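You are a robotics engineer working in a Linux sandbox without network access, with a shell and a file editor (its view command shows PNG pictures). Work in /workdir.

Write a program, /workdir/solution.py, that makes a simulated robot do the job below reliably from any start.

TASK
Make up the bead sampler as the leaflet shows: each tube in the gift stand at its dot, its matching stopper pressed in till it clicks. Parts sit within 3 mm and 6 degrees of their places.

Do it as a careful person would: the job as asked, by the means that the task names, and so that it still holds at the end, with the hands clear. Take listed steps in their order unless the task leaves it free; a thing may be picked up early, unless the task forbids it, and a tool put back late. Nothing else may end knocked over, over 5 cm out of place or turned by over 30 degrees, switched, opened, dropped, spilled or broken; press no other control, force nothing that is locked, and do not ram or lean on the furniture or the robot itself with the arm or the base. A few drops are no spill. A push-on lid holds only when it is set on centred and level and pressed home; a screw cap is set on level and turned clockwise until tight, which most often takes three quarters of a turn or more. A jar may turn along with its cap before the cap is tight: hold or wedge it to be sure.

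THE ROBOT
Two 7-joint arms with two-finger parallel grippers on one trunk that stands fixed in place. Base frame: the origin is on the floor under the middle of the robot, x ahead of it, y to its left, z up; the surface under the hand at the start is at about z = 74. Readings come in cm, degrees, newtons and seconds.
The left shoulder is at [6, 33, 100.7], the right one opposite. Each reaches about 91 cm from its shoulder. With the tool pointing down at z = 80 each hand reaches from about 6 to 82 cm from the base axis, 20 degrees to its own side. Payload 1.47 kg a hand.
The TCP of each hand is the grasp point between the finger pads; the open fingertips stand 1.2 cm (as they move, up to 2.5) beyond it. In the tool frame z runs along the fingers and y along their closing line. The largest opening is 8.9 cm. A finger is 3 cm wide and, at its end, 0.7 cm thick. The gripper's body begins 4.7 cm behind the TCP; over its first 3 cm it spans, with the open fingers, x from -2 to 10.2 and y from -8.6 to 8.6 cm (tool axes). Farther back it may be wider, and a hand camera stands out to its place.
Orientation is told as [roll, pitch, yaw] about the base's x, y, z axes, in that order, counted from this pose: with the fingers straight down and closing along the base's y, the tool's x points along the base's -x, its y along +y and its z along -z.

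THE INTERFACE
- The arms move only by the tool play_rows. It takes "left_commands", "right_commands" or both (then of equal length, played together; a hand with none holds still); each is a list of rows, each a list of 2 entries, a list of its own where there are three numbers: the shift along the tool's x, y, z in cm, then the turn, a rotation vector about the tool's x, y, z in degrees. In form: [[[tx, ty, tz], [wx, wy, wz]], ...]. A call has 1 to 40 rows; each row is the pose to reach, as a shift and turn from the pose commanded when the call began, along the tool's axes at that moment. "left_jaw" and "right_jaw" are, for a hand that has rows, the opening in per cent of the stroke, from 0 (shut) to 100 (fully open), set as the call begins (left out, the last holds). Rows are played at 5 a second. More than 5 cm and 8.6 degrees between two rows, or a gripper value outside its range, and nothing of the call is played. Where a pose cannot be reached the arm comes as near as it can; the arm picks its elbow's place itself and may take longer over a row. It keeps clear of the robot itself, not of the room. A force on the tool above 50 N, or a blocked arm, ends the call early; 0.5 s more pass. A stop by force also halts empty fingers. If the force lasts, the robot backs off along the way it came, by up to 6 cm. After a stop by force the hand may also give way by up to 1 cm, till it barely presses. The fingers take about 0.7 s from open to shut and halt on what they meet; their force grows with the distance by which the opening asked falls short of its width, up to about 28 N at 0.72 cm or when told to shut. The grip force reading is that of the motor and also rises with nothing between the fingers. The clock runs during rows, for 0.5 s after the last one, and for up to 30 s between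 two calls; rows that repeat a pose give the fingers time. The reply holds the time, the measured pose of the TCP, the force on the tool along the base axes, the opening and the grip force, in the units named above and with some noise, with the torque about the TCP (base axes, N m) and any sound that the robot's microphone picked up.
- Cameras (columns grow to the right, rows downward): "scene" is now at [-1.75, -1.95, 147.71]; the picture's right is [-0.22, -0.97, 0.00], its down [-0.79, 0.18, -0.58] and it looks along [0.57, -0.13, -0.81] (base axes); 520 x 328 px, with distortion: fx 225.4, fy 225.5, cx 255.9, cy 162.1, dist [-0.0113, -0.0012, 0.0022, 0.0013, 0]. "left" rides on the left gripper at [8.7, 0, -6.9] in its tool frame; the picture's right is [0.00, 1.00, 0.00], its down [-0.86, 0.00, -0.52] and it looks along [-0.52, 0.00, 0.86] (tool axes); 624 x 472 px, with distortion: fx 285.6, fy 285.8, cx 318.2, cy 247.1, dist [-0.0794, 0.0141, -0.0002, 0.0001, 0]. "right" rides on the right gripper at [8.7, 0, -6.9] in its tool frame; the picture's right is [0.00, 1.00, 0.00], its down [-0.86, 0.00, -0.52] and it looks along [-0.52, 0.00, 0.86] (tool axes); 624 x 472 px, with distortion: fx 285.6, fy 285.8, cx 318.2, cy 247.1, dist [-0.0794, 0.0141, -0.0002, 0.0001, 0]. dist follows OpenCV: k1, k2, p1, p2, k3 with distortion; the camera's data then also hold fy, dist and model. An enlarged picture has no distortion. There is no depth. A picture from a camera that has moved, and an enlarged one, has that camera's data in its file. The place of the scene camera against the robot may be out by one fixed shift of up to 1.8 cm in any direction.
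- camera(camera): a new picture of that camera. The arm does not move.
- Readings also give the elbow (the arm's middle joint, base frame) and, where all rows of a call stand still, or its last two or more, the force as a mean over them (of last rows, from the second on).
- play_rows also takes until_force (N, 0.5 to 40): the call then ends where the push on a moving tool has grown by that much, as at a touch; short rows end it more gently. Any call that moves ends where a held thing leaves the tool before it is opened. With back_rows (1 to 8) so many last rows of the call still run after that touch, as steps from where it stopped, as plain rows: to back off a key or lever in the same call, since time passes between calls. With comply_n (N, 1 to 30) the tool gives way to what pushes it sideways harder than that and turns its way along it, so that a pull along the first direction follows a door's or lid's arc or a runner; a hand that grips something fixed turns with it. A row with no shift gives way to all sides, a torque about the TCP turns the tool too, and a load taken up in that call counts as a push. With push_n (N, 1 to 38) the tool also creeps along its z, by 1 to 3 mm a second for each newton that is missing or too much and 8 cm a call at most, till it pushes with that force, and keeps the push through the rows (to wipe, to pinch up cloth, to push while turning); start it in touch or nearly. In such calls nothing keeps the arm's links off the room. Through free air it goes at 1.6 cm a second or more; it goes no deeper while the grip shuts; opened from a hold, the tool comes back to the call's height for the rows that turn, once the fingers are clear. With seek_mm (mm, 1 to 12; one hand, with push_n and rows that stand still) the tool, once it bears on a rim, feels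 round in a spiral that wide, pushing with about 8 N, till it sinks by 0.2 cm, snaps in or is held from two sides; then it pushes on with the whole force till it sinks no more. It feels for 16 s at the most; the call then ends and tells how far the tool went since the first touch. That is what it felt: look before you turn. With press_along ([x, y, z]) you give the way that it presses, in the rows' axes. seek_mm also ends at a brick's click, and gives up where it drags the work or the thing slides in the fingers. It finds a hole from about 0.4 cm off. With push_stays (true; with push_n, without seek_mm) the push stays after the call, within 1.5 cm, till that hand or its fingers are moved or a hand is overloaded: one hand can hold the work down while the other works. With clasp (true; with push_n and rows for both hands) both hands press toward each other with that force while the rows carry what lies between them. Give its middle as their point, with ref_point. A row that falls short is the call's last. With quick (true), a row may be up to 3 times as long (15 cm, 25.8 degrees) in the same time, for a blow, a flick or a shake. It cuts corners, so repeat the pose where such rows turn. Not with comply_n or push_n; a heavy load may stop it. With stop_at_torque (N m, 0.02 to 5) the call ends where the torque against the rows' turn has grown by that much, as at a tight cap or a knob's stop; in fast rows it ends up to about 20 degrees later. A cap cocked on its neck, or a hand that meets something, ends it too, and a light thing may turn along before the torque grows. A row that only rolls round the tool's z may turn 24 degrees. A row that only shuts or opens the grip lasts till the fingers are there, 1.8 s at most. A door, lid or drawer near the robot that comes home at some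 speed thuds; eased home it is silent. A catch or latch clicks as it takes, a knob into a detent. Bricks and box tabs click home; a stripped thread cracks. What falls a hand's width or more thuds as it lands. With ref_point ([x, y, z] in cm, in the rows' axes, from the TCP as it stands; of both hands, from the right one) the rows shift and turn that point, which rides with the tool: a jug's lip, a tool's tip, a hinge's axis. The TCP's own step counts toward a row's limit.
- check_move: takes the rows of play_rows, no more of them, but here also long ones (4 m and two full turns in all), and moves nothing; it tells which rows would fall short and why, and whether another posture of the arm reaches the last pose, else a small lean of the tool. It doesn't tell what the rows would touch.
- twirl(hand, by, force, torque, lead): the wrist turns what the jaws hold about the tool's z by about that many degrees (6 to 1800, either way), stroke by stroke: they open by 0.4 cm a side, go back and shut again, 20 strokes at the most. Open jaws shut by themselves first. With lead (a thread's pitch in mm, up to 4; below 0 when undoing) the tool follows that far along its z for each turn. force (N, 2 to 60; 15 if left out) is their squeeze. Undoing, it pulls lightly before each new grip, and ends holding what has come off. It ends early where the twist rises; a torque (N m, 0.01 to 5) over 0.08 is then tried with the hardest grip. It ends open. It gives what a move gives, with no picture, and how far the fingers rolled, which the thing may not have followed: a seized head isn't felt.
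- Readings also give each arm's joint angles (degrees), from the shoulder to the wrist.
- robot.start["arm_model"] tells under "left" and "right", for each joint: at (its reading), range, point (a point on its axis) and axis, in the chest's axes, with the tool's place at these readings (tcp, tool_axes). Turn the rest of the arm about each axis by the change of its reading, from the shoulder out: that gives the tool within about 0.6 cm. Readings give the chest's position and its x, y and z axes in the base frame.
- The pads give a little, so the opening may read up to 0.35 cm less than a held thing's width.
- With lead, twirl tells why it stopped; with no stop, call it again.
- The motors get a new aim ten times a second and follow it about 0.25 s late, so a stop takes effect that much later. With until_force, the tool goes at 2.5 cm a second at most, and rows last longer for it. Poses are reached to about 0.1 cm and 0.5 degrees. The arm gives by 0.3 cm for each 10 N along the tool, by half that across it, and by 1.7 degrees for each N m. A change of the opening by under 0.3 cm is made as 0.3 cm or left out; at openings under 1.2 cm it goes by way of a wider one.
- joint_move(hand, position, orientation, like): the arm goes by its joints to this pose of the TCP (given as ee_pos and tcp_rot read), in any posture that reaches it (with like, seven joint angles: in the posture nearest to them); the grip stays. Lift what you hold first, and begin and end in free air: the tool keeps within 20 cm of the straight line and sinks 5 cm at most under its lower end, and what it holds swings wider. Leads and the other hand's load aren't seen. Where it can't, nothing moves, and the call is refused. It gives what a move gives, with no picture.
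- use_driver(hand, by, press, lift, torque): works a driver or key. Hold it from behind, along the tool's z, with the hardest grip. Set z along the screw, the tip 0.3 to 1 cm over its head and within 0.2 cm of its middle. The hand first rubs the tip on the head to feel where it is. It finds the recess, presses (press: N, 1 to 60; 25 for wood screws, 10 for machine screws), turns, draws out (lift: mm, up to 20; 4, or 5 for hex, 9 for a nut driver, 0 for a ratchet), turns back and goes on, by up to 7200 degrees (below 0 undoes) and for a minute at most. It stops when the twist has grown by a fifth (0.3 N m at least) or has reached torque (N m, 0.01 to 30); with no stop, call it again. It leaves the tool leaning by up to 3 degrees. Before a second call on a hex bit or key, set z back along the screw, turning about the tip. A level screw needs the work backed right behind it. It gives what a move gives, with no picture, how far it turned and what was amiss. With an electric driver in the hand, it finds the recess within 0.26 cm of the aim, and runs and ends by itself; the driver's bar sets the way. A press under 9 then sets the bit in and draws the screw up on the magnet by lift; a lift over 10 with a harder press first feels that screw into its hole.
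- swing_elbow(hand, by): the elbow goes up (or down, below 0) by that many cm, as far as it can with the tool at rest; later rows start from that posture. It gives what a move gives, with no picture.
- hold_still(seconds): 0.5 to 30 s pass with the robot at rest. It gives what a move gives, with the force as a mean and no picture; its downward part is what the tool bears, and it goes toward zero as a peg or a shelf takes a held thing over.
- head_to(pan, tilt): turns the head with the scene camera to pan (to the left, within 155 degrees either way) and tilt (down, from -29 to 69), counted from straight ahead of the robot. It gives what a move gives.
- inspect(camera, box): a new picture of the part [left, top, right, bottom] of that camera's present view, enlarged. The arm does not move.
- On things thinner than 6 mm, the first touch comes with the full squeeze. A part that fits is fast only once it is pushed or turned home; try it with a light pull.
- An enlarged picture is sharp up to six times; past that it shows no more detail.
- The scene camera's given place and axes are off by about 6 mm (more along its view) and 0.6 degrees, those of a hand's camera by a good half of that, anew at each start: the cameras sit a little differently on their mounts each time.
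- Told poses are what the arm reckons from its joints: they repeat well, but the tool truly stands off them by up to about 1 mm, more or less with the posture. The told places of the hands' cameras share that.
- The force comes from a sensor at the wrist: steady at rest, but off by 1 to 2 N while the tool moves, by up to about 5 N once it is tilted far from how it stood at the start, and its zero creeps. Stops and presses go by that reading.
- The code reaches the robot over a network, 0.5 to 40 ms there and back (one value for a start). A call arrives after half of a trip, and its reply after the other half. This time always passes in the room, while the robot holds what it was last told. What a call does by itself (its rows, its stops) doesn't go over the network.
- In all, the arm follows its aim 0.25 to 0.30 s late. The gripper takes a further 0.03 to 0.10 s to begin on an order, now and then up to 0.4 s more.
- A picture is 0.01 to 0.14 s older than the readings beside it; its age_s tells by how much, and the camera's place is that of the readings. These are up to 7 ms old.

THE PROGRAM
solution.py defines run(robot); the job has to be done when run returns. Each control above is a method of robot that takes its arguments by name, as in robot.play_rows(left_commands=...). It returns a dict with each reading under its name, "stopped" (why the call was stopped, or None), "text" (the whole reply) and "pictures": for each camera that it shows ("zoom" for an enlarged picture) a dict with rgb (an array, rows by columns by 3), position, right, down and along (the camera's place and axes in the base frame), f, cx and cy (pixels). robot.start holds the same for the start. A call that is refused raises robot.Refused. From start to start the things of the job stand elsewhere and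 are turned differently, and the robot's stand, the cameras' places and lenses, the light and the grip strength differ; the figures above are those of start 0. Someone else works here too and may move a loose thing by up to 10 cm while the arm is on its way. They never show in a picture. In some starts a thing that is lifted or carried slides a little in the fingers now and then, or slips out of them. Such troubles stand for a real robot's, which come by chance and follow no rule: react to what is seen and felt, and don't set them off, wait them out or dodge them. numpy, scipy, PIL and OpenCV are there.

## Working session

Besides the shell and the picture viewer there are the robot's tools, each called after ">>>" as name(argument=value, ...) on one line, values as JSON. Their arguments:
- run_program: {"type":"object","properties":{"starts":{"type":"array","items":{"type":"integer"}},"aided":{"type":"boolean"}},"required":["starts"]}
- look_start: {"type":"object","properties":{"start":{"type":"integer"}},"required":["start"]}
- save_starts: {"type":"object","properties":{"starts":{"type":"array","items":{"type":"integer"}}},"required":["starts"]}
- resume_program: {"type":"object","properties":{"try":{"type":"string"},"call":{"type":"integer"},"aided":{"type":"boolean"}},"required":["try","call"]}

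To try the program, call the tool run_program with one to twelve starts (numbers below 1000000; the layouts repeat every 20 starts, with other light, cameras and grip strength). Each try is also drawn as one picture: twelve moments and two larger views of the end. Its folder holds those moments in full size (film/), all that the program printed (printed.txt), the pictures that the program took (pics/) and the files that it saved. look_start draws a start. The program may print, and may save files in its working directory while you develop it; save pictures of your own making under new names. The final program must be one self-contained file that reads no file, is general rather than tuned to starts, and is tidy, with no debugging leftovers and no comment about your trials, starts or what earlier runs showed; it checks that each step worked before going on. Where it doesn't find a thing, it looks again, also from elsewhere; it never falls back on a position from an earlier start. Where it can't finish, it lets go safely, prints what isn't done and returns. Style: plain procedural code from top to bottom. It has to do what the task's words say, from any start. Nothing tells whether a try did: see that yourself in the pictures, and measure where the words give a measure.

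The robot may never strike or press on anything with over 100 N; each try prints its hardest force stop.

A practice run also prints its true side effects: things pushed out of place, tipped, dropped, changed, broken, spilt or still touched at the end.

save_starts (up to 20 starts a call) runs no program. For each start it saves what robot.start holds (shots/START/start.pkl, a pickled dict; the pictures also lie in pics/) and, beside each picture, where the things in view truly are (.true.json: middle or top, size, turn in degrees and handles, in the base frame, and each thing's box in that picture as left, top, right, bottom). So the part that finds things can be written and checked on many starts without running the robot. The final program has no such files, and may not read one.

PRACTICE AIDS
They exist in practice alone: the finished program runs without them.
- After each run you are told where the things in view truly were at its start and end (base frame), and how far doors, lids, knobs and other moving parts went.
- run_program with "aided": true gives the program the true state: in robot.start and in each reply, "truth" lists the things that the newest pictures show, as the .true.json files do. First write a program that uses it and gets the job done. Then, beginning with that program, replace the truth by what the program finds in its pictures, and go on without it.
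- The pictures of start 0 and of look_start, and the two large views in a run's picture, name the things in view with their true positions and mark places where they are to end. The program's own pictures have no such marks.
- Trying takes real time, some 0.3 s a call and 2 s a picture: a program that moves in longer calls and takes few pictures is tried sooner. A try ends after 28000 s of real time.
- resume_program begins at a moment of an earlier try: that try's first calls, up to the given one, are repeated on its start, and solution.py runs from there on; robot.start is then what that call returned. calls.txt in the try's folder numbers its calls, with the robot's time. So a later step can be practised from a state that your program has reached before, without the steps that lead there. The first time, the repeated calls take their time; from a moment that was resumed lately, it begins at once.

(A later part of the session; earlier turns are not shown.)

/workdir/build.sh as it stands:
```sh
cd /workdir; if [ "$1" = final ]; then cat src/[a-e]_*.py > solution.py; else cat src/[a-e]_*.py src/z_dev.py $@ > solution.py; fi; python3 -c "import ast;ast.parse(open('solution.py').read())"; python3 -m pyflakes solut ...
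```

```bash
cd /workdir; cat src/e_work.py
```

```text
# ---------------------------------------------------------------- finding things

def viewpoint(hand, target, height, heading, aside=0.0):
    """A clear pose, at about that heading, from which the hand's camera sees the target."""
    points, rows = hand_points(STROKE), prisms(None)
    inward = np.r_[unit((shoulder(hand) - target)[:2]), 0.3]
    for back in range(0, 40, 2):
        for lean in (0.0, 10.0, 20.0, 30.0):
            for turned in sorted(headings(hand), key=lambda option: abs(option - heading))[:9]:
                position = np.r_[target[:2], height] + back * inward + turn("z", turned) @ (-2.0, aside, 0.0)
                effort = strain(hand, (position, turned, lean))
                if effort is not None and effort < 0.8 and clearance((position, turned, lean), points, rows) > 1.0:
                    return position, turned, lean
    raise Trouble(f"the {hand} hand has no place to look from")


def look_over(hand, looks):
    """Wide views from high over the hand's half of the table."""
    views = []
    for ahead, aside, heading in looks:
        target = placed(state["board"], (ahead, SIDE[hand] * aside, 0))
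        travel(hand, viewpoint(hand, target, 101.0, SIDE[hand] * heading), gap=STROKE)
        views.append(look(hand))
    return views


def find_workplace():
    """Finds the board and the leaflet with the head's camera."""
    for pan, tilt in ((None, None), (0, 55), (-20, 55), (20, 55), (0, 45)):
        if pan is not None:
            call("head_to", pan=pan, tilt=tilt)
        view = look("scene")
        board, clearness = find_board([view], (55.0, 0.0, 0.0), (9.0, 9.0, 6.0))
        if clearness > 0.25:
            state["board"] = state["stand"] = board
            state["leaflet"], _ = find_leaflet(view, board)
            return
    raise Trouble("the board is not to be seen")


def survey(hand):
    """Looks over the hand's half of the board and round the stand, and checks its camera on the way."""
    views = look_over(hand, SURVEY)
    take_white(views, state["board"])
    find_stand(views)
    position = np.r_[state["stand"][:2], 94.0]
    for _ in range(25):
        effort = strain(hand, (position, SIDE[hand] * 90.0, 0.0))
        if effort is None or effort > 0.5:
            position[:2] += unit((shoulder(hand) - position)[:2])
    for heading in (170.0, 90.0, 10.0):
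        travel(hand, (position, SIDE[hand] * heading, 0.0))
        views.append(look(hand))
    calibrate(hand, views[-3:])
    for view in views:
        view["position"], view["axes"] = mount_corrected(*view["told"], state["mount"][hand])
    return views


def find_everything():
    """Finds the board, the stand and the parts; it looks again where that fails."""
    for last in (False, False, True):
        try:
            for hand in SIDE:
                attempt(park, hand)
            find_workplace()
            views = survey("left") + survey("right")
            break
        except Trouble as trouble:
            if last:
                raise
            print(f"Looking again: {trouble}.")
    state["board"], _ = find_board(views, state["board"], (1.5, 1.5, 1.0))
    for kind in ("stopper", "tube"):
        for colour in COLOURS:
            note(kind, colour, search_views(views, kind, colour))


def note(kind, colour, part):
    """Keeps where a part is, or that this is not known."""
    state["parts"].pop((kind, colour), None)
    if part:
        state["parts"][kind, colour] = part


def at_seat(kind, colour):
    part = {"kind": kind, "colour": colour, "axis": UP}
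    return {**part, "centre": seat_of(part)}


def look_at_stand():
    """Finds the stand anew, and the parts in it with it; gives the views."""
    hand, views = state["busy"] or "right", []
    for looks in (((-4, 0, 15), (-4, 7, 45)), ((-8, -10, 20), (-8, 16, 30)), ((2, 0, 15), (-14, 0, 15))):
        for ahead, aside, heading in looks:
            target = state["stand"] + (ahead, SIDE[hand] * aside, 0)
            travel(hand, viewpoint(hand, target, 99.0, SIDE[hand] * heading), hang=hang_of(state["held"]))
            views.append(look(hand))
        try:
            find_stand(views[-4:])
            break
        except Trouble as trouble:
            print(f"Looking again: {trouble}.")
    for key in state["done"]:
        note(*key, at_seat(*key))
    return views


def close_viewpoints(hand, part):
    """Two poses side by side from which little of the part is hidden; steep ones where it lies in a corner."""
    options = []
    for ahead, aside in ((0.0, 6.0), (6.0, 4.5)):
        for heading in SIDE[hand] * np.array([60.0, 15.0, 105.0, 150.0, 195.0, 240.0]):
            target = part["centre"] + ahead * direction(heading, 0.0)
            poses = [viewpoint(hand, target, 91.0, heading, side * aside) for side in (1, -1)]
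            hidden = sum(hidden_share(eye_at(hand, pose), part) for pose in poses)
            if hidden < 0.2:
                return poses
            options.append((hidden + 0.03 * len(options), poses))
    return min(options, key=lambda option: option[0])[1]


def closest_fit(views, part):
    """The part as these close views show it: as expected if that fits well, else in any posture."""
    seen = either_way(views, refit(views, part, 0.4, 0.3, 8.0))
    if likelihood(seen) < (0.75 if is_at_seat(seen) else 1.0):
        seen = max(seen, identify(views, part, 0.8, 1.1), key=likelihood)
    if part["kind"] == "stopper" and 0.2 < likelihood(seen) < 0.8:
        seen = turned_every_way(views, seen)
    return refit(views, seen, 0.08, 0.08, 3.0)


def look_into(part):
    """Takes two close views of a part's last known place, and two more if it seems to be next to that.

    Gives the best fit, which may be a poor one."""
    for _ in range(2):
        hand, centre, views = nearer_hand(part["centre"]), part["centre"], []
        for pose in close_viewpoints(hand, part):
            travel(hand, pose, gap=STROKE)
            views.append(look_closely(hand, centre, HALF[part["kind"]] + 2.2))
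        part = closest_fit(views, part)
        if merit(part) < 0.35 or np.linalg.norm(part["centre"] - centre) < 1.5:
            break
    return part


def if_sure(part):
    return part if part and merit(part) > 0.6 and part["tint"] > 0.2 else None


def is_at_seat(part):
    """Nothing but the seat holds a part upright at this height, this near to it."""
    offset = part["centre"] - seat_of(part)
    return np.linalg.norm(offset[:2]) < 1.4 and abs(offset[2]) < 0.7 and part["axis"][2] > 0.95


def wide_views(around):
    """Ever wider searches: round that point, round the stand, over the board, and over the table."""
    if around is not None:
        hand, views = nearer_hand(around), []
        for aside, heading in ((7.0, 30.0), (-7.0, 30.0), (0.0, 120.0), (0.0, 210.0)):
            travel(hand, viewpoint(hand, around, 100.0, SIDE[hand] * heading, aside), gap=STROKE)
            views.append(look(hand))
        yield views
    yield look_at_stand()
    for looks in (SURVEY, WIDER_SURVEY):
        for hand in sorted(SIDE, key=lambda hand: hand != state["busy"]):
            yield look_over(hand, looks)


def hunt(kind, colour, around, ruled_out):
    """Searches for a part and checks each sighting from close by; gives a sure one, else a fair one, else None."""
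    fair = []
    for views in wide_views(around):
        for _ in range(3):
            guess = search_views(views, kind, colour, ruled_out)
            if not guess:
                break
            part = attempt(look_into, guess)
            if if_sure(part):
                return part
            if part and merit(part) > 0.4 and part["tint"] > 0.35:
                fair.append(part)
            ruled_out = [*ruled_out, guess["centre"]]
    return max(fair, key=merit, default=None)


def locate(kind, colour, setbacks):
    """The part as two close views show it.

    It is searched for if it is not where it was, or if what was taken for it has brought three setbacks there.
    Where a stopper sits on a tube, but away from its seat, the stand may have moved."""
    last = state["parts"].get((kind, colour))
    doubted = [place for place in setbacks if sum(distance_across(place, [other]) < 1.5 for other in setbacks) >= 3]
    in_doubt = last and doubted and distance_across(last["centre"], doubted) < 1.5
    part = last and not in_doubt and if_sure(attempt(look_into, last))
    if not part:
        note(kind, colour, None)
        part = hunt(kind, colour, last and last["centre"], doubted) or in_doubt and if_sure(attempt(look_into, last))
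    note(kind, colour, part)
    if part and is_on_a_tube(part) and not is_at_seat(part):
        look_at_stand()
    return part


# ---------------------------------------------------------------- handling the parts

def holds(hand):
    return read(hand, "finger_gap") > 1.0


def in_hand(hand):
    """The held part where it is expected to be now."""
    position, axes = tool_frame(hand)
    hold = state["held"]["hold"]
    return {**state["held"], "centre": position + axes @ (hold[0], 0.0, hold[1]), "axis": axes @ held_axis(hold[2])}


def reach_for(hand, grasp, span):
    move(hand, raised(grasp, 5.0), gap=open_gap(span))
    if lower(hand, grasp, 3.0, 0.5) and read(hand, "ee_pos")[2] > grasp[0][2] + 0.3:
        raise Trouble("the hand touched something on its way down")


def pick_up(hand, part, grasp):
    """Takes the part; from above and between the fingers it checks that it is still there, unless it is hidden."""
    width = WIDTH[part["kind"]]
    travel(hand, raised(grasp, 6.0), gap=open_gap(width) + 1.0)
    view = look_closely(hand, ends_of(part), 2.4)
    seen = refit([view], part, 0.2, 0.02, 1.0) if hidden_share(view["position"], part) < 0.4 else part
    shift = seen["centre"] - part["centre"]
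    if merit(seen) < 0.5 * min(1.0, merit(part)) or np.linalg.norm(shift) > 0.6:
        raise Trouble("it is no longer where it was")
    reach_for(hand, (grasp[0] + shift, *grasp[1:]), width)
    hold = held_as(tool_pose(hand), seen["centre"], seen["axis"])
    view = look_closely(hand, ends_of(seen), 2.0)
    if hidden_share(view["position"], seen) < 0.4:
        near = fit_hold(view, part, hold)
        if near["outline"] < 0.5 and near["tint"] < 0.1 or distance_across(grip_point(near), [grip_point(seen)]) > 0.6:
            raise Trouble("it is not between the fingers")
    if not -0.6 < set_fingers(hand, 0.0) - width < 0.4:
        set_fingers(hand, open_gap(width))
        raise Trouble("the fingers missed it")
    state["held"] = {**part, "hold": hold, "tries": 0}


def pick_up_anyhow(hand, part, grasp):
    """Takes the part by an odd grasp, in which it may turn."""
    span = span_of(part, grasp[1])
    travel(hand, raised(grasp, 6.0), gap=open_gap(span))
    reach_for(hand, grasp, span)
    set_fingers(hand, 0.0)
    if not holds(hand):
        raise Trouble("the fingers missed it")
    state["held"] = {**part, "hold": held_as(grasp, part["centre"], UP), "tries": 0}


def check_hold(hand, view):
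    """Notes where the view shows the held part in the hand, and gives it as seen."""
    seen = fit_hold(view, state["held"], state["held"]["hold"])
    if not holds(hand) or seen["outline"] < 0.5:
        raise Trouble("it is not in the fingers as it was")
    state["held"]["hold"] = held_as(tool_pose(hand), seen["centre"], seen["axis"])
    return seen


def pose_to_aim_from(hand, placing, opening):
    """A pose over the placing from which the camera sees the opening past the held part."""
    part, hold = state["held"], state["held"]["hold"]
    centre = opening.copy()
    centre[2] = MOUTH_Z + HALF[part["kind"]] + (1.6 if part["kind"] == "tube" else 3.1)
    for turned, tip in ((0, 0), (0, -10), (0, -20), (0, 15), (20, 0), (-20, 0), (40, 0), (-40, 0)):
        position, heading, lean = pose_for(hold, centre, placing[1] + turned, tip)
        axes, towards_camera = tool_axes(heading, lean), -direction(heading, 0.0)
        eye = eye_at(hand, (position, heading, lean))
        rims = centre + np.outer((-1, 1), HALF[part["kind"]] * axes @ held_axis(hold[2]))
        rims += WIDTH[part["kind"]] / 2 * towards_camera
        shadows = eye + (rims - eye) * (opening[2] - eye[2]) / (rims[:, 2:] - eye[2])
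        shift = max(0.0, 1.6 + ((shadows - opening) @ towards_camera).max())
        pose = position - shift * towards_camera, heading, lean
        if strain(hand, pose) is not None:
            return pose
    raise Trouble("the hand cannot reach a place to aim from")


def see_opening(view, part, stand_is_fresh):
    """Where the part's centre has to go, as the view shows its hole or its tube; or None."""
    seat = seat_of(part)
    if part["kind"] == "stopper":
        tube = refit([view], at_seat("tube", part["colour"]), 0.25, 0.01)
        found = tube["centre"] if tube["outline"] > 0.45 and (stand_is_fresh or tube["tint"] > 0.08) else None
    else:
        tints = [sample(colour_map(view, "stopper", colour), project(view, dot_of(colour) + 0.3 * circle(8)[0])).mean()
                 for colour in COLOURS]
        found = fit_hole(view, np.r_[seat[:2], STAND_Z]) if stand_is_fresh or max(tints) > 0.3 else None
    if found is None or distance_across(found, [seat]) > 0.9:
        return None
    return np.r_[found[:2], seat[2]]


def take_aim(hand, placing):
    """The pose that seats the held part, from one picture that shows both the part and its opening."""
    part = state["held"]
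    for stand_is_fresh in (False, True):
        if stand_is_fresh:
            look_at_stand()
            options = placings(hand, part, part["hold"], seat_of(part))
            placing = next((pose for _, pose in options[:6] if can_follow(hand, [raised(pose, 9.0), pose])), placing)
        opening = np.r_[seat_of(part)[:2], STAND_Z if part["kind"] == "tube" else MOUTH_Z]
        travel(hand, pose_to_aim_from(hand, placing, opening), hang=hang_of(part))
        view = look_closely(hand, ends_of(in_hand(hand)) + list(opening + 2.5 * circle(4)[0]), 1.6)
        check_hold(hand, view)
        seat = see_opening(view, part, stand_is_fresh)
        if seat is not None:
            return pose_for(part["hold"], seat, placing[1])
    state["done"].discard(("tube", part["colour"]))
    raise Trouble("its opening is not to be seen")


def feed_in(hand, placing):
    """Lowers the held part into its opening; where it lands on the rim, the hand aims again."""
    depth = STAND_Z - HOLE_FLOOR_Z if state["held"]["kind"] == "tube" else 0.9
    for length, azimuth in NUDGES:
        placing = take_aim(hand, placing)
        goal = placing[0] + length * direction(azimuth, 0.0), placing[1], placing[2]
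        move(hand, raised(goal, read(hand, "ee_pos")[2] - goal[0][2]), raised(goal, depth + 1.0))
        move(hand, raised(goal, depth + 0.4))
        unloaded = read(hand, "wrist_force")
        touched = lower(hand, raised(goal, -0.45), 3.0)
        if not holds(hand):
            raise Trouble("it slipped out")
        if touched and read(hand, "ee_pos")[2] - goal[0][2] < 0.6 * depth:
            return unloaded
        move(hand, raised(tool_pose(hand), depth + 1.5))
    raise Trouble("it does not go into its opening")


def press(hand, force, unloaded):
    """Presses straight down and tells whether the stopper clicked.

    The arm springs sideways as the load comes off, so that is done in steps that keep the hand over the tube."""
    start, axes = tool_frame(hand)
    reply = play(hand, STILL * 8, push_n=float(np.clip(force + unloaded[2], 5, 38)), comply_n=1,
                 press_along=(axes.T @ -UP).tolist())
    for _ in range(9):
        load = read(hand, "wrist_force") - unloaded
        if load[2] < 2.5:
            break
        shift = (start - read(hand, "ee_pos") + 0.04 * load).clip(-0.5, 0.5)
        shift[2] = min(load[2], max(4.0, load[2] / 2.5)) / 16
        play(hand, [[(axes.T @ shift).tolist(), [0, 0, 0]]] * 2)
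    return "snap" in reply["text"]


def let_go(hand):
    """Opens the fingers a little and lifts them off the part."""
    part, state["held"] = in_hand(hand), None
    note(part["kind"], part["colour"], part)
    set_fingers(hand, read(hand, "finger_gap") + 0.95)
    move(hand, raised(tool_pose(hand), 6.0))


def seat_part(hand, placing):
    """Puts the held part into its seat, notes where the stand is by that, and looks whether the part sits there."""
    key = state["held"]["kind"], state["held"]["colour"]
    unloaded = feed_in(hand, placing)
    clicked = key[0] == "stopper" and press(hand, 23.0, unloaded)
    state["stand"] = state["stand"] + (in_hand(hand)["centre"] - seat_of(state["held"])) * (1, 1, 0)
    let_go(hand)
    if clicked:
        state["clicked"].add(key)
    part = at_seat(*key)
    note(*key, part)
    seen = refit([look_closely(hand, ends_of(part), 2.4)], part, 0.2, 0.05)
    if seen["outline"] < 0.5 or not is_at_seat(seen):
        raise Trouble("it is not seen in its seat")
    if clicked or key[0] == "tube":
        state["done"].add(key)


def press_with_fingertips(part):
    """Presses a stopper that sits loose in its tube with the shut fingers."""
    key, top = (part["kind"], part["colour"]), part["centre"] + HALF["stopper"] * UP
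    points, rows = hand_points(0.0), prisms(key)
    options = []
    for hand in SIDE:
        for lean in (0.0, 10.0, 20.0, 30.0):
            for heading in headings(hand):
                pose = top - tool_axes(heading, lean) @ (-1.2 * (lean > 0), 0.0, 2.45), heading, lean
                cost = pose_cost(hand, pose, points, rows)
                if cost is not None:
                    cost += lean / 8 + (hand != state["busy"]) + abs(abs(heading) - 90) / 300
                    options.append((cost, hand, pose, pose))
    plan = first_that_works(options, None)
    if not plan:
        raise Trouble("no hand has a clear way to press it")
    hand, pose, _ = plan
    travel(hand, raised(pose, 4.0), gap=0.0)
    move(hand, raised(pose, 1.0))
    unloaded = read(hand, "wrist_force")
    clicked = lower(hand, raised(pose, -0.8), 3.0) and press(hand, 31.0, unloaded)
    move(hand, raised(tool_pose(hand), 5.0))
    if not clicked:
        raise Trouble("it did not click")
    state["clicked"].add(key)


def set_down(hand, placing, by_sight=True):
    """Lowers the held part till it touches, and lets go of it; by feel alone if it is not seen as expected."""
    part = state["held"]
    tip = part["hold"][2] - placing[2]
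    centre = placing[0] + tool_axes(*placing[1:]) @ (part["hold"][0], 0.0, part["hold"][1])
    travel(hand, raised(placing, 4.0), hang=hang_of(part))
    if by_sight and attempt(check_hold, hand, look_closely(hand, ends_of(in_hand(hand)), 2.0)):
        placing = pose_for(part["hold"], centre, placing[1], tip)
        move(hand, raised(placing, 1.2))
    lower(hand, raised(placing, -1.5), 2.5)
    let_go(hand)


def put_aside(hand, part):
    """Sets the held part down on a free spot: upright, else lying; where that fails twice, just as it hangs."""
    hang = hang_of(part)
    part["tries"] += 1
    for tips in ((0.0,), (90.0, -90.0, 180.0)) if part["tries"] <= 2 else ():
        for _, placing in set_downs(hand, part, part["hold"], tips):
            if can_follow(hand, route(hand, tool_pose(hand), placing, hang)):
                set_down(hand, placing)
                return
    for spot in free_places(hand):
        lowest = spot + 2.0 * UP, SIDE[hand] * 90.0, 0.0
        if can_follow(hand, route(hand, tool_pose(hand), lowest, hang)):
            travel(hand, raised(lowest, 12.0), hang=hang)
            lower(hand, lowest, 2.5)
            let_go(hand)
            return
    raise Trouble("there is no place to set it down")


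def recover():
    """After trouble: notes a part that was lost, takes the hand clear, and sets down a part that it holds."""
    hand, part = state["busy"], state["held"]
    if hand is None:
        return
    if part and not holds(hand):
        lost, state["held"] = in_hand(hand), None
        if distance_across(lost["centre"], [seat_of(part)]) < 2.0:
            lost = at_seat(part["kind"], part["colour"])
        else:
            lost["centre"][2] = floor_under(lost["centre"]) + HALF[part["kind"]]
        note(part["kind"], part["colour"], lost)
    attempt(lift, hand, CLEAR_Z + max(3.0, hang_of(state["held"])))
    park(hand)
    if state["held"]:
        put_aside(hand, part)


def advance(part, poses, patient):
    """Takes the part to its seat, or else a step towards that; poses gets the grasp and the placing."""
    planner, hand, *poses[:] = best_plan(part, patient)
    if planner is plan_to_shift:
        pick_up_anyhow(hand, part, poses[0])
    else:
        pick_up(hand, part, poses[0])
    if planner is plan_to_seat:
        seat_part(hand, poses[1])
    else:
        set_down(hand, poses[1], by_sight=planner is plan_to_turn)
        state["failed"].append(poses[1])


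def missing(kind):
    return [colour for colour in state["order"] if (kind, colour) not in state["done"]]


def check_work():
    """Looks at the stand; a tube or stopper that is not seen in its seat counts as not done."""
    views = look_at_stand()
    for colour in COLOURS:
        key = "tube" if colour in missing("stopper") else "stopper", colour
        if key in state["done"]:
            part = at_seat(*key)
            seen = refit(showing(views, part) or views, part, 0.2, 0.1)
            if merit(seen) < 0.4 or not is_at_seat(seen):
                print(f"The {colour} {key[0]} needs a closer look.")
                state["done"].discard(key)


def work_on(kind, colour):
    """Brings one part to its seat, by as many steps and attempts as that takes."""
    key, setbacks = (kind, colour), []
    for step in range(10):
        part, poses = None, []
        try:
            if state["held"]:
                recover()
            if step in (3, 6):
                check_work()
            if kind == "stopper" and colour in missing("tube"):
                work_on("tube", colour)
                if colour in missing("tube"):
                    return
            part = locate(kind, colour, setbacks)
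            if not part:
                print(f"The {colour} {kind} is not to be found.")
                return
            if is_at_seat(part):
                if kind == "stopper" and key not in state["clicked"]:
                    press_with_fingertips(part)
                state["done"].add(key)
            else:
                state["clicked"].discard(key)
                advance(part, poses, step < 6)
            if key in state["done"]:
                return
        except Trouble as trouble:
            print(f"The {colour} {kind}: {trouble}.")
            setbacks += [part["centre"]] if part and not state["held"] else []
            state["failed"] += poses if state["held"] and holds(state["busy"]) else poses[:1]
            attempt(recover)


def run(robot):
    """Finds all things, seats the tubes, presses the stoppers in, and takes the hands clear."""
    state.update(robot=robot, reading=robot.start, busy=None, held=None, order=COLOURS, parts={},
                 done=set(), clicked=set(), failed=[], blocked=[],
                 white={}, lens={}, mount={name: np.zeros(6) for name in ("scene", *SIDE)})
    for hand in SIDE:
        position, axes = tool_frame(hand)
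        picture = robot.start["pictures"][hand]
        state["lens"][hand] = (axes.T @ (picture["position"] - position),
                               np.array([picture[name] for name in ("right", "down", "along")]) @ axes)
    try:
        find_everything()
        for kind, way in (("tube", -1), ("stopper", 1)):
            for rounds_left in (2, 1, 0):
                for colour in missing(kind)[::way]:
                    work_on(kind, colour)
                if rounds_left:
                    attempt(check_work)
                if not missing(kind):
                    break
    except Trouble as trouble:
        print(f"Giving up: {trouble}.")
    if state["held"]:
        attempt(recover)
    if state["busy"]:
        attempt(park, state["busy"])
    undone = [f"{colour} {kind}" for kind in HALF for colour in missing(kind)]
    print("Not done: " + ", ".join(undone) + "." if undone else "The bead sampler is made up.")
```

```bash
cd /workdir; sh build.sh final; cp solution.py tmp/final_061.py; grep -n "truth\|open(" solution.py | head; cat tmp/sum2.sh; cat tmp/corner.py
```

```text
cd /workdir; for d in runs/$1_*; do echo "== $d"; grep -v '^ *$' $d/printed.txt | grep -v '^ ' | sed 's/; the commanded.*//; s/the \(left\|right\) hand stopped: stopped in //' | cut -c1-150 | grep -v 'test drop' | sed 's/^DROP (.\([a-z]*\).,..\([a-z]*\).*/d:\2 \1/' | sed "s,The ,,; s, (the readings.*,,; s,FAKE stand shift.*,FAKE,; s,FORCED shift span,FS," | uniq -c | awk '{printf "%s;", $0}' | tr -s ' '; echo; done
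import sys; sys.path.insert(0,'/workdir')
import solution as s, pickle, numpy as np, time
np.set_printoptions(precision=2,suppress=True,linewidth=200)
class Rb: pass
r=Rb(); r.start=pickle.load(open('/workdir/shots/0/start.pkl','rb'))
def load(run,n):
    L=pickle.load(open(f'/workdir/runs/{run}/log.pkl','rb'))
    e=[x for x in L if x['n']>=n][0]; s.state.update(e['state']); s.state.update(robot=r,reading=r.start)
s.can_follow=lambda *a:True; s.take_turn=lambda h:None; s.route=lambda *a:[]
CASES=[('060_start631',137,('tube','yellow')),('060_start631',1784,('stopper','orange')),('060_start618',295,('stopper','orange')),('060_start618',984,('stopper','orange')),('060_start619',324,('stopper','red'))]
if __name__=='__main__':
  for run,n,key in CASES:
    load(run,n); p=s.state['parts'][key]; print(run,key,p['centre'],p['axis'],'board',s.state['board'],'stand',s.state['stand'],'leaflet',s.state['leaflet'])
    pc=s.pose_cost; rec=[]
    def spy(hand,pose,points,rows):
        st=[s.strain(hand,pose),s.strain(hand,s.raised(pose,max(0,s.CLEAR_Z+6-pose[0][2])))]
        if None not in st:
            ax=s.tool_axes(*pose[1:]); f,re=(pose[0]+c@ax.T for c in points); ev=np.vstack([f,re])
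            fl=np.array([(*s.state["board"], *s.BOARD_HALF, 0, s.BOARD_Z), (0, 0, 0, 500, 500, 0, s.TABLE_Z)])
            rec.append((s.clearance(pose,points,rows),hand,pose,np.array([s.prism_distance(f,rows),s.prism_distance(re,rows),6*s.prism_distance(f,fl),s.prism_distance(re,fl)-.3,s.leaflet_distance(ev).min()-1])))
        return None
    s.pose_cost=spy
    for name,f in (('plain',lambda h:[s.grasps(h,p,l) for l in s.LEANS]),('odd',lambda h:s.odd_grasps(h,p))):
        rec.clear()
        for h in s.SIDE: f(h)
        rec.sort(key=lambda x:-x[0]); print(' ',name,len(rec))
        for x in rec[:3]: print('    %.2f'%x[0],x[1],x[2][0],round(x[2][1]),x[2][2],x[3])
    s.pose_cost=pc
```

>>> run_program(starts=[3000,3001,3002,3003,3004,3019])

```text
start 3000: the program ran to its end; ended at 481 s after 321 calls; force stops 0; side effects: none; picture: runs/061_start3000/film.png
truly, at the start (base frame, cm): red bead tube middle [53.0, 12.7, 78.9], turned 47.0 degrees; orange bead tube middle [49.6, 21.9, 78.9], turned 4.0 degrees; yellow bead tube middle [42.6, 8.9, 78.9], turned -55.0 degrees; green bead tube middle [56.5, 6.0, 79.2], turned -90.0 degrees; blue bead tube middle [58.2, 20.8, 78.9], turned -30.0 degrees; red stopper middle [42.6, -36.7, 76.2], turned -99.0 degrees; orange stopper middle [60.0, -23.1, 76.2], turned 119.0 degrees; yellow stopper middle [50.5, -32.3, 76.2], turned 127.0 degrees; green stopper middle [58.6, -37.5, 76.2], turned -156.0 degrees; blue stopper middle [44.2, -25.3, 76.2], turned -36.0 degrees; walnut gift stand middle [52.5, -12.0, 77.0], turned -90.0 degrees; cream project board middle [50.0, -12.0, 75.8], turned -90.0 degrees
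truly, at the end (base frame, cm): red bead tube middle [53.0, -3.8, 79.7], turned 47.0 degrees; orange bead tube middle [52.9, -8.0, 79.7], turned 5.0 degrees; yellow bead tube middle [52.9, -12.2, 79.7], turned -55.0 degrees; green bead tube middle [53.0, -16.4, 79.7], turned -91.0 degrees; blue bead tube middle [53.0, -20.6, 79.7], turned 0.0 degrees; red stopper middle [53.0, -3.8, 83.7], turned -99.0 degrees; orange stopper middle [52.9, -8.0, 83.7], turned -121.0 degrees; yellow stopper middle [52.9, -12.2, 83.7], turned 127.0 degrees; green stopper middle [53.0, -16.4, 83.7], turned -156.0 degrees; blue stopper middle [53.0, -20.6, 83.7], turned -45.0 degrees
The blue stopper: it is not between the fingers.
The bead sampler is made up.

start 3001: the program ran to its end; ended at 433 s after 293 calls; force stops 0; side effects: none; picture: runs/061_start3001/film.png
truly, at the start (base frame, cm): red bead tube middle [61.5, 21.5, 79.2], turned -90.0 degrees; orange bead tube middle [47.1, 26.8, 78.9], turned 61.0 degrees; yellow bead tube middle [50.9, 13.3, 78.9], turned 42.0 degrees; green bead tube middle [61.5, 16.0, 79.2], turned -90.0 degrees; blue bead tube middle [61.5, 27.0, 79.2], turned -90.0 degrees; red stopper middle [51.0, -27.3, 76.2], turned -46.0 degrees; orange stopper middle [63.7, -20.8, 76.2], turned 59.0 degrees; yellow stopper middle [57.0, -25.0, 76.2], turned -90.0 degrees; green stopper middle [61.4, -27.3, 76.2], turned -54.0 degrees; blue stopper middle [43.1, -15.4, 76.2], turned 112.0 degrees; walnut gift stand middle [57.5, -2.0, 77.0], turned -90.0 degrees; cream project board middle [55.0, -2.0, 75.8], turned -90.0 degrees
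truly, at the end (base frame, cm): red bead tube middle [57.9, 6.4, 79.7], turned -91.0 degrees; orange bead tube middle [57.9, 2.2, 79.7], turned 61.0 degrees; yellow bead tube middle [57.9, -2.0, 79.7], turned 41.0 degrees; green bead tube middle [58.0, -6.2, 79.7], turned -90.0 degrees; blue bead tube middle [57.9, -10.4, 79.7], turned -90.0 degrees; red stopper middle [57.9, 6.4, 83.7], turned -46.0 degrees; orange stopper middle [57.9, 2.2, 83.7], turned 62.0 degrees; yellow stopper middle [57.9, -2.0, 83.7], turned -119.0 degrees; green stopper middle [58.0, -6.2, 83.7], turned -45.0 degrees; blue stopper middle [57.9, -10.4, 83.7], turned 112.0 degrees
The bead sampler is made up.

start 3002: the program ran to its end; ended at 449 s after 308 calls; force stops 0; side effects: none; picture: runs/061_start3002/film.png
truly, at the start (base frame, cm): red bead tube middle [61.5, 21.5, 79.2], turned -90.0 degrees; orange bead tube middle [51.8, 31.8, 78.9], turned 110.0 degrees; yellow bead tube middle [47.4, 22.1, 78.9], turned 116.0 degrees; green bead tube middle [58.2, 16.3, 78.9], turned 28.0 degrees; blue bead tube middle [65.1, 30.4, 78.9], turned -132.0 degrees; red stopper middle [48.8, -27.0, 76.2], turned -157.0 degrees; orange stopper middle [64.7, -10.1, 76.2], turned -128.0 degrees; yellow stopper middle [56.0, -23.5, 76.2], turned 86.0 degrees; green stopper middle [65.0, -28.3, 76.2], turned -52.0 degrees; blue stopper middle [46.7, -19.9, 76.2], turned -69.0 degrees; walnut gift stand middle [57.5, -2.0, 77.0], turned -90.0 degrees; cream project board middle [55.0, -2.0, 75.8], turned -90.0 degrees
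truly, at the end (base frame, cm): red bead tube middle [58.0, 6.4, 79.7], turned -90.0 degrees; orange bead tube middle [58.0, 2.2, 79.7], turned 110.0 degrees; yellow bead tube middle [58.0, -2.0, 79.7], turned 115.0 degrees; green bead tube middle [58.0, -6.2, 79.7], turned 29.0 degrees; blue bead tube middle [58.0, -10.4, 79.7], turned -132.0 degrees; red stopper middle [58.0, 6.4, 83.7], turned -157.0 degrees; orange stopper middle [58.0, 2.2, 83.7], turned -54.0 degrees; yellow stopper middle [58.0, -2.0, 83.7], turned 85.0 degrees; green stopper middle [58.0, -6.2, 83.7], turned -51.0 degrees; blue stopper middle [58.0, -10.4, 83.7], turned -69.0 degrees
The bead sampler is made up.

start 3003: the program ran to its end; ended at 482 s after 319 calls; force stops 0; side effects: none; picture: runs/061_start3003/film.png
truly, at the start (base frame, cm): red bead tube middle [51.5, 21.5, 79.2], turned -90.0 degrees; orange bead tube middle [33.8, 26.8, 78.9], turned 175.0 degrees; yellow bead tube middle [32.5, 21.0, 78.9], turned 11.0 degrees; green bead tube middle [51.5, 16.0, 79.2], turned -90.0 degrees; blue bead tube middle [53.8, 30.3, 78.9], turned -100.0 degrees; red stopper middle [34.4, -27.7, 76.2], turned 0.0 degrees; orange stopper middle [51.0, -20.0, 76.2], turned -90.0 degrees; yellow stopper middle [47.0, -25.0, 76.2], turned -90.0 degrees; green stopper middle [49.1, -33.5, 76.2], turned -80.0 degrees; blue stopper middle [37.4, -12.5, 76.2], turned 79.0 degrees; walnut gift stand middle [47.5, -2.0, 77.0], turned -90.0 degrees; cream project board middle [45.0, -2.0, 75.8], turned -90.0 degrees; leaflet middle [71.8, -13.5, 87.3], turned -89.0 degrees
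truly, at the end (base frame, cm): red bead tube middle [47.9, 6.3, 79.7], turned -90.0 degrees; orange bead tube middle [47.9, 2.1, 79.7], turned 175.0 degrees; yellow bead tube middle [47.9, -2.0, 79.7], turned 11.0 degrees; green bead tube middle [47.9, -6.2, 79.7], turned -91.0 degrees; blue bead tube middle [47.8, -10.5, 79.7], turned -111.0 degrees; red stopper middle [47.9, 6.3, 83.7], turned 0.0 degrees; orange stopper middle [47.9, 2.1, 83.7], turned -91.0 degrees; yellow stopper middle [47.9, -2.0, 83.7], turned -91.0 degrees; green stopper middle [47.9, -6.2, 83.7], turned -80.0 degrees; blue stopper middle [47.8, -10.5, 83.7], turned 81.0 degrees
The blue stopper: it is not between the fingers.
The bead sampler is made up.

start 3004: the program ran to its end; ended at 449 s after 296 calls; force stops 0; side effects: none; picture: runs/061_start3004/film.png
truly, at the start (base frame, cm): red bead tube middle [61.5, 16.5, 79.2], turned -90.0 degrees; orange bead tube middle [47.4, 17.5, 78.9], turned 162.0 degrees; yellow bead tube middle [45.0, 12.7, 78.9], turned 53.0 degrees; green bead tube middle [58.9, 8.1, 78.9], turned -17.0 degrees; blue bead tube middle [64.3, 26.5, 78.9], turned 93.0 degrees; red stopper middle [46.9, -35.2, 76.2], turned -76.0 degrees; orange stopper middle [60.7, -26.3, 76.2], turned 85.0 degrees; yellow stopper middle [57.0, -30.0, 76.2], turned -90.0 degrees; green stopper middle [59.3, -39.2, 76.2], turned -32.0 degrees; blue stopper middle [47.9, -22.9, 76.2], turned -70.0 degrees; cream project board middle [55.0, -7.0, 75.8], turned -90.0 degrees; walnut gift stand middle [57.5, -7.0, 77.0], turned -90.0 degrees
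truly, at the end (base frame, cm): red bead tube middle [57.9, 1.4, 79.7], turned -92.0 degrees; orange bead tube middle [57.9, -2.8, 79.7], turned 161.0 degrees; yellow bead tube middle [57.9, -7.0, 79.7], turned 53.0 degrees; green bead tube middle [57.9, -11.2, 79.7], turned -16.0 degrees; blue bead tube middle [57.9, -15.4, 79.7], turned 125.0 degrees; red stopper middle [57.9, 1.4, 83.7], turned -76.0 degrees; orange stopper middle [57.9, -2.8, 83.7], turned 85.0 degrees; yellow stopper middle [57.9, -7.0, 83.7], turned -90.0 degrees; green stopper middle [57.9, -11.2, 83.7], turned -31.0 degrees; blue stopper middle [57.9, -15.4, 83.7], turned -70.0 degrees
The bead sampler is made up.

start 3019: the program ran to its end; ended at 524 s after 338 calls; force stops 0; side effects: none; picture: runs/061_start3019/film.png
truly, at the start (base frame, cm): red bead tube middle [61.5, 21.5, 79.2], turned -90.0 degrees; orange bead tube middle [52.5, 28.8, 78.9], turned -173.0 degrees; yellow bead tube middle [46.1, 14.0, 78.9], turned 126.0 degrees; green bead tube middle [61.5, 16.0, 79.2], turned -90.0 degrees; blue bead tube middle [60.5, 31.0, 78.9], turned -29.0 degrees; red stopper middle [53.5, -41.0, 75.0], turned 144.0 degrees; orange stopper middle [64.9, -14.4, 76.2], turned -53.0 degrees; yellow stopper middle [57.0, -25.0, 76.2], turned -90.0 degrees; green stopper middle [59.8, -31.4, 76.2], turned 52.0 degrees; blue stopper middle [51.7, -23.0, 76.2], turned 12.0 degrees; walnut gift stand middle [57.5, -2.0, 77.0], turned -90.0 degrees; cream project board middle [55.0, -2.0, 75.8], turned -90.0 degrees
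truly, at the end (base frame, cm): red bead tube middle [57.9, 6.3, 79.7], turned -90.0 degrees; orange bead tube middle [57.9, 2.1, 79.7], turned -174.0 degrees; yellow bead tube middle [57.9, -2.1, 79.7], turned 125.0 degrees; green bead tube middle [57.9, -6.2, 79.7], turned -90.0 degrees; blue bead tube middle [57.8, -10.5, 79.7], turned -14.0 degrees; red stopper middle [57.9, 6.3, 83.7], turned -124.0 degrees; orange stopper middle [57.9, 2.1, 83.7], turned -68.0 degrees; yellow stopper middle [57.9, -2.1, 83.7], turned -90.0 degrees; green stopper middle [57.9, -6.2, 83.7], turned 52.0 degrees; blue stopper middle [57.8, -10.5, 83.7], turned 12.0 degrees
The bead sampler is made up.
```

```bash
cd /workdir; sh tmp/sum2.sh 061; grep -l "leant" runs/061_*/calls.txt runs/061_*/printed.txt; ls runs/061_start3000 ; head -5 runs/061_start3000/calls.txt; ls runs/061_start3000/pics | wc -l
```

```text
== runs/061_start3000
 1 blue stopper: it is not between the fingers.; 1 bead sampler is made up.;
== runs/061_start3001
 1 bead sampler is made up.;
== runs/061_start3002
 1 bead sampler is made up.;
== runs/061_start3003
 1 blue stopper: it is not between the fingers.; 1 bead sampler is made up.;
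== runs/061_start3004
 1 bead sampler is made up.;
== runs/061_start3019
 1 bead sampler is made up.;
calls.txt
film
film.png
pics
printed.txt
solution.py
1 1.9 s joint_move
2 4.0 s joint_move
3 4.0 s camera
4 8.3 s play_rows
5 8.3 s camera
180
```

View /workdir/runs/061_start3000/film.png

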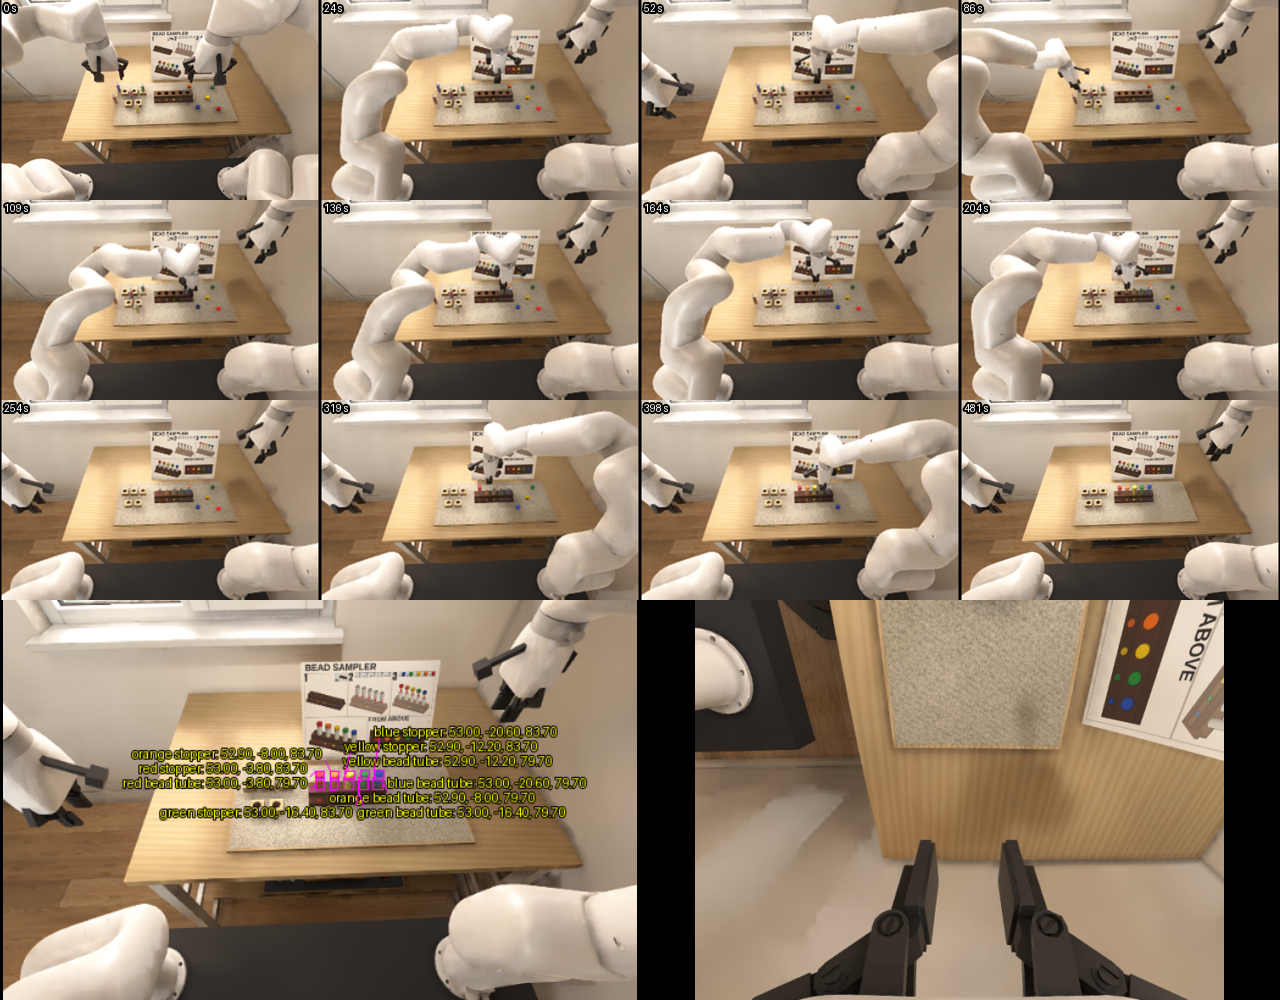

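```bash
cd /workdir; ls runs/061_start3000/pics | tail -44 | tr '\n' ' '; echo; tail -50 runs/061_start3000/calls.txt | tr '\n' ';'; echo; ls runs/061_start3003/pics | tail -44 | tr '\n' ' '
```

```text
269_zoom.json 269_zoom.png 281_zoom.json 281_zoom.png 283_zoom.json 283_zoom.png 285_zoom.json 285_zoom.png 290_zoom.json 290_zoom.png 293_zoom.json 293_zoom.png 297_zoom.json 297_zoom.png 309_zoom.json 309_zoom.png 311_zoom.json 311_zoom.png 313_zoom.json 313_zoom.png 317_zoom.json 317_zoom.png 321_zoom.json 321_zoom.png 326_zoom.json 326_zoom.png 328_zoom.json 328_zoom.png 330_zoom.json 330_zoom.png 332_zoom.json 332_zoom.png 337_zoom.json 337_zoom.png 340_zoom.json 340_zoom.png 344_zoom.json 344_zoom.png 356_zoom.json 356_zoom.png 358_right.json 358_right.png 360_right.json 360_right.png 
272 406.2 s play_rows;273 406.2 s inspect;274 407.9 s play_rows;275 407.9 s inspect;276 410.4 s check_move;277 413.0 s play_rows;278 416.2 s play_rows;279 416.2 s inspect;280 417.3 s play_rows;281 420.2 s play_rows;282 420.2 s inspect;283 422.0 s play_rows;284 424.8 s play_rows;285 425.8 s joint_move;286 429.0 s play_rows;287 429.0 s inspect;288 430.8 s play_rows;289 430.8 s inspect;290 439.1 s play_rows;291 439.1 s inspect;292 440.9 s play_rows;293 440.9 s inspect;294 442.7 s check_move;295 445.3 s play_rows;296 448.3 s play_rows;297 448.3 s inspect;298 449.4 s play_rows;299 452.3 s play_rows;300 452.3 s inspect;301 454.3 s play_rows;302 456.7 s play_rows;303 458.0 s play_rows;304 458.0 s inspect;305 459.5 s play_rows;306 460.5 s play_rows;307 462.6 s play_rows;308 464.8 s play_rows;309 465.7 s play_rows;310 466.7 s play_rows;311 467.6 s play_rows;312 468.6 s play_rows;313 470.1 s play_rows;314 471.3 s play_rows;315 471.3 s inspect;316 474.7 s play_rows;317 474.7 s camera;318 476.5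 s play_rows;319 476.5 s camera;320 480.3 s play_rows;321 481.1 s joint_move;
279_zoom.json 279_zoom.png 282_zoom.json 282_zoom.png 287_zoom.json 287_zoom.png 298_zoom.json 298_zoom.png 301_zoom.json 301_zoom.png 303_zoom.json 303_zoom.png 307_zoom.json 307_zoom.png 310_zoom.json 310_zoom.png 316_zoom.json 316_zoom.png 318_zoom.json 318_zoom.png 320_right.json 320_right.png 322_right.json 322_right.png 324_right.json 324_right.png 326_right.json 326_right.png 330_zoom.json 330_zoom.png 332_zoom.json 332_zoom.png 336_zoom.json 336_zoom.png 339_zoom.json 339_zoom.png 343_zoom.json 343_zoom.png 356_zoom.json 356_zoom.png 358_right.json 358_right.png 360_right.json 360_right.png 
```

```bash
cd /workdir; python3 -c "
from PIL import Image
import glob
def sheet(run,names,out):
    ims=[Image.open(f'runs/{run}/pics/{n}.png').convert('RGB').resize((400,302)) for n in names]
    W=Image.new('RGB',(1600,302*((len(ims)+3)//4)))
    for i,m in enumerate(ims): W.paste(m,(400*(i%4),302*(i//4)))
    return W
a=sheet('061_start3000',['311_zoom','313_zoom','317_zoom','321_zoom','326_zoom','328_zoom','330_zoom','332_zoom'],0)
b=sheet('061_start3003',['301_zoom','303_zoom','307_zoom','310_zoom','316_zoom','318_zoom','330_zoom','332_zoom'],0)
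W=Image.new('RGB',(1600,1208)); W.paste(a,(0,0)); W.paste(b,(0,604)); W.save('tmp/v061.png')
"
```

```text
(no output)
```

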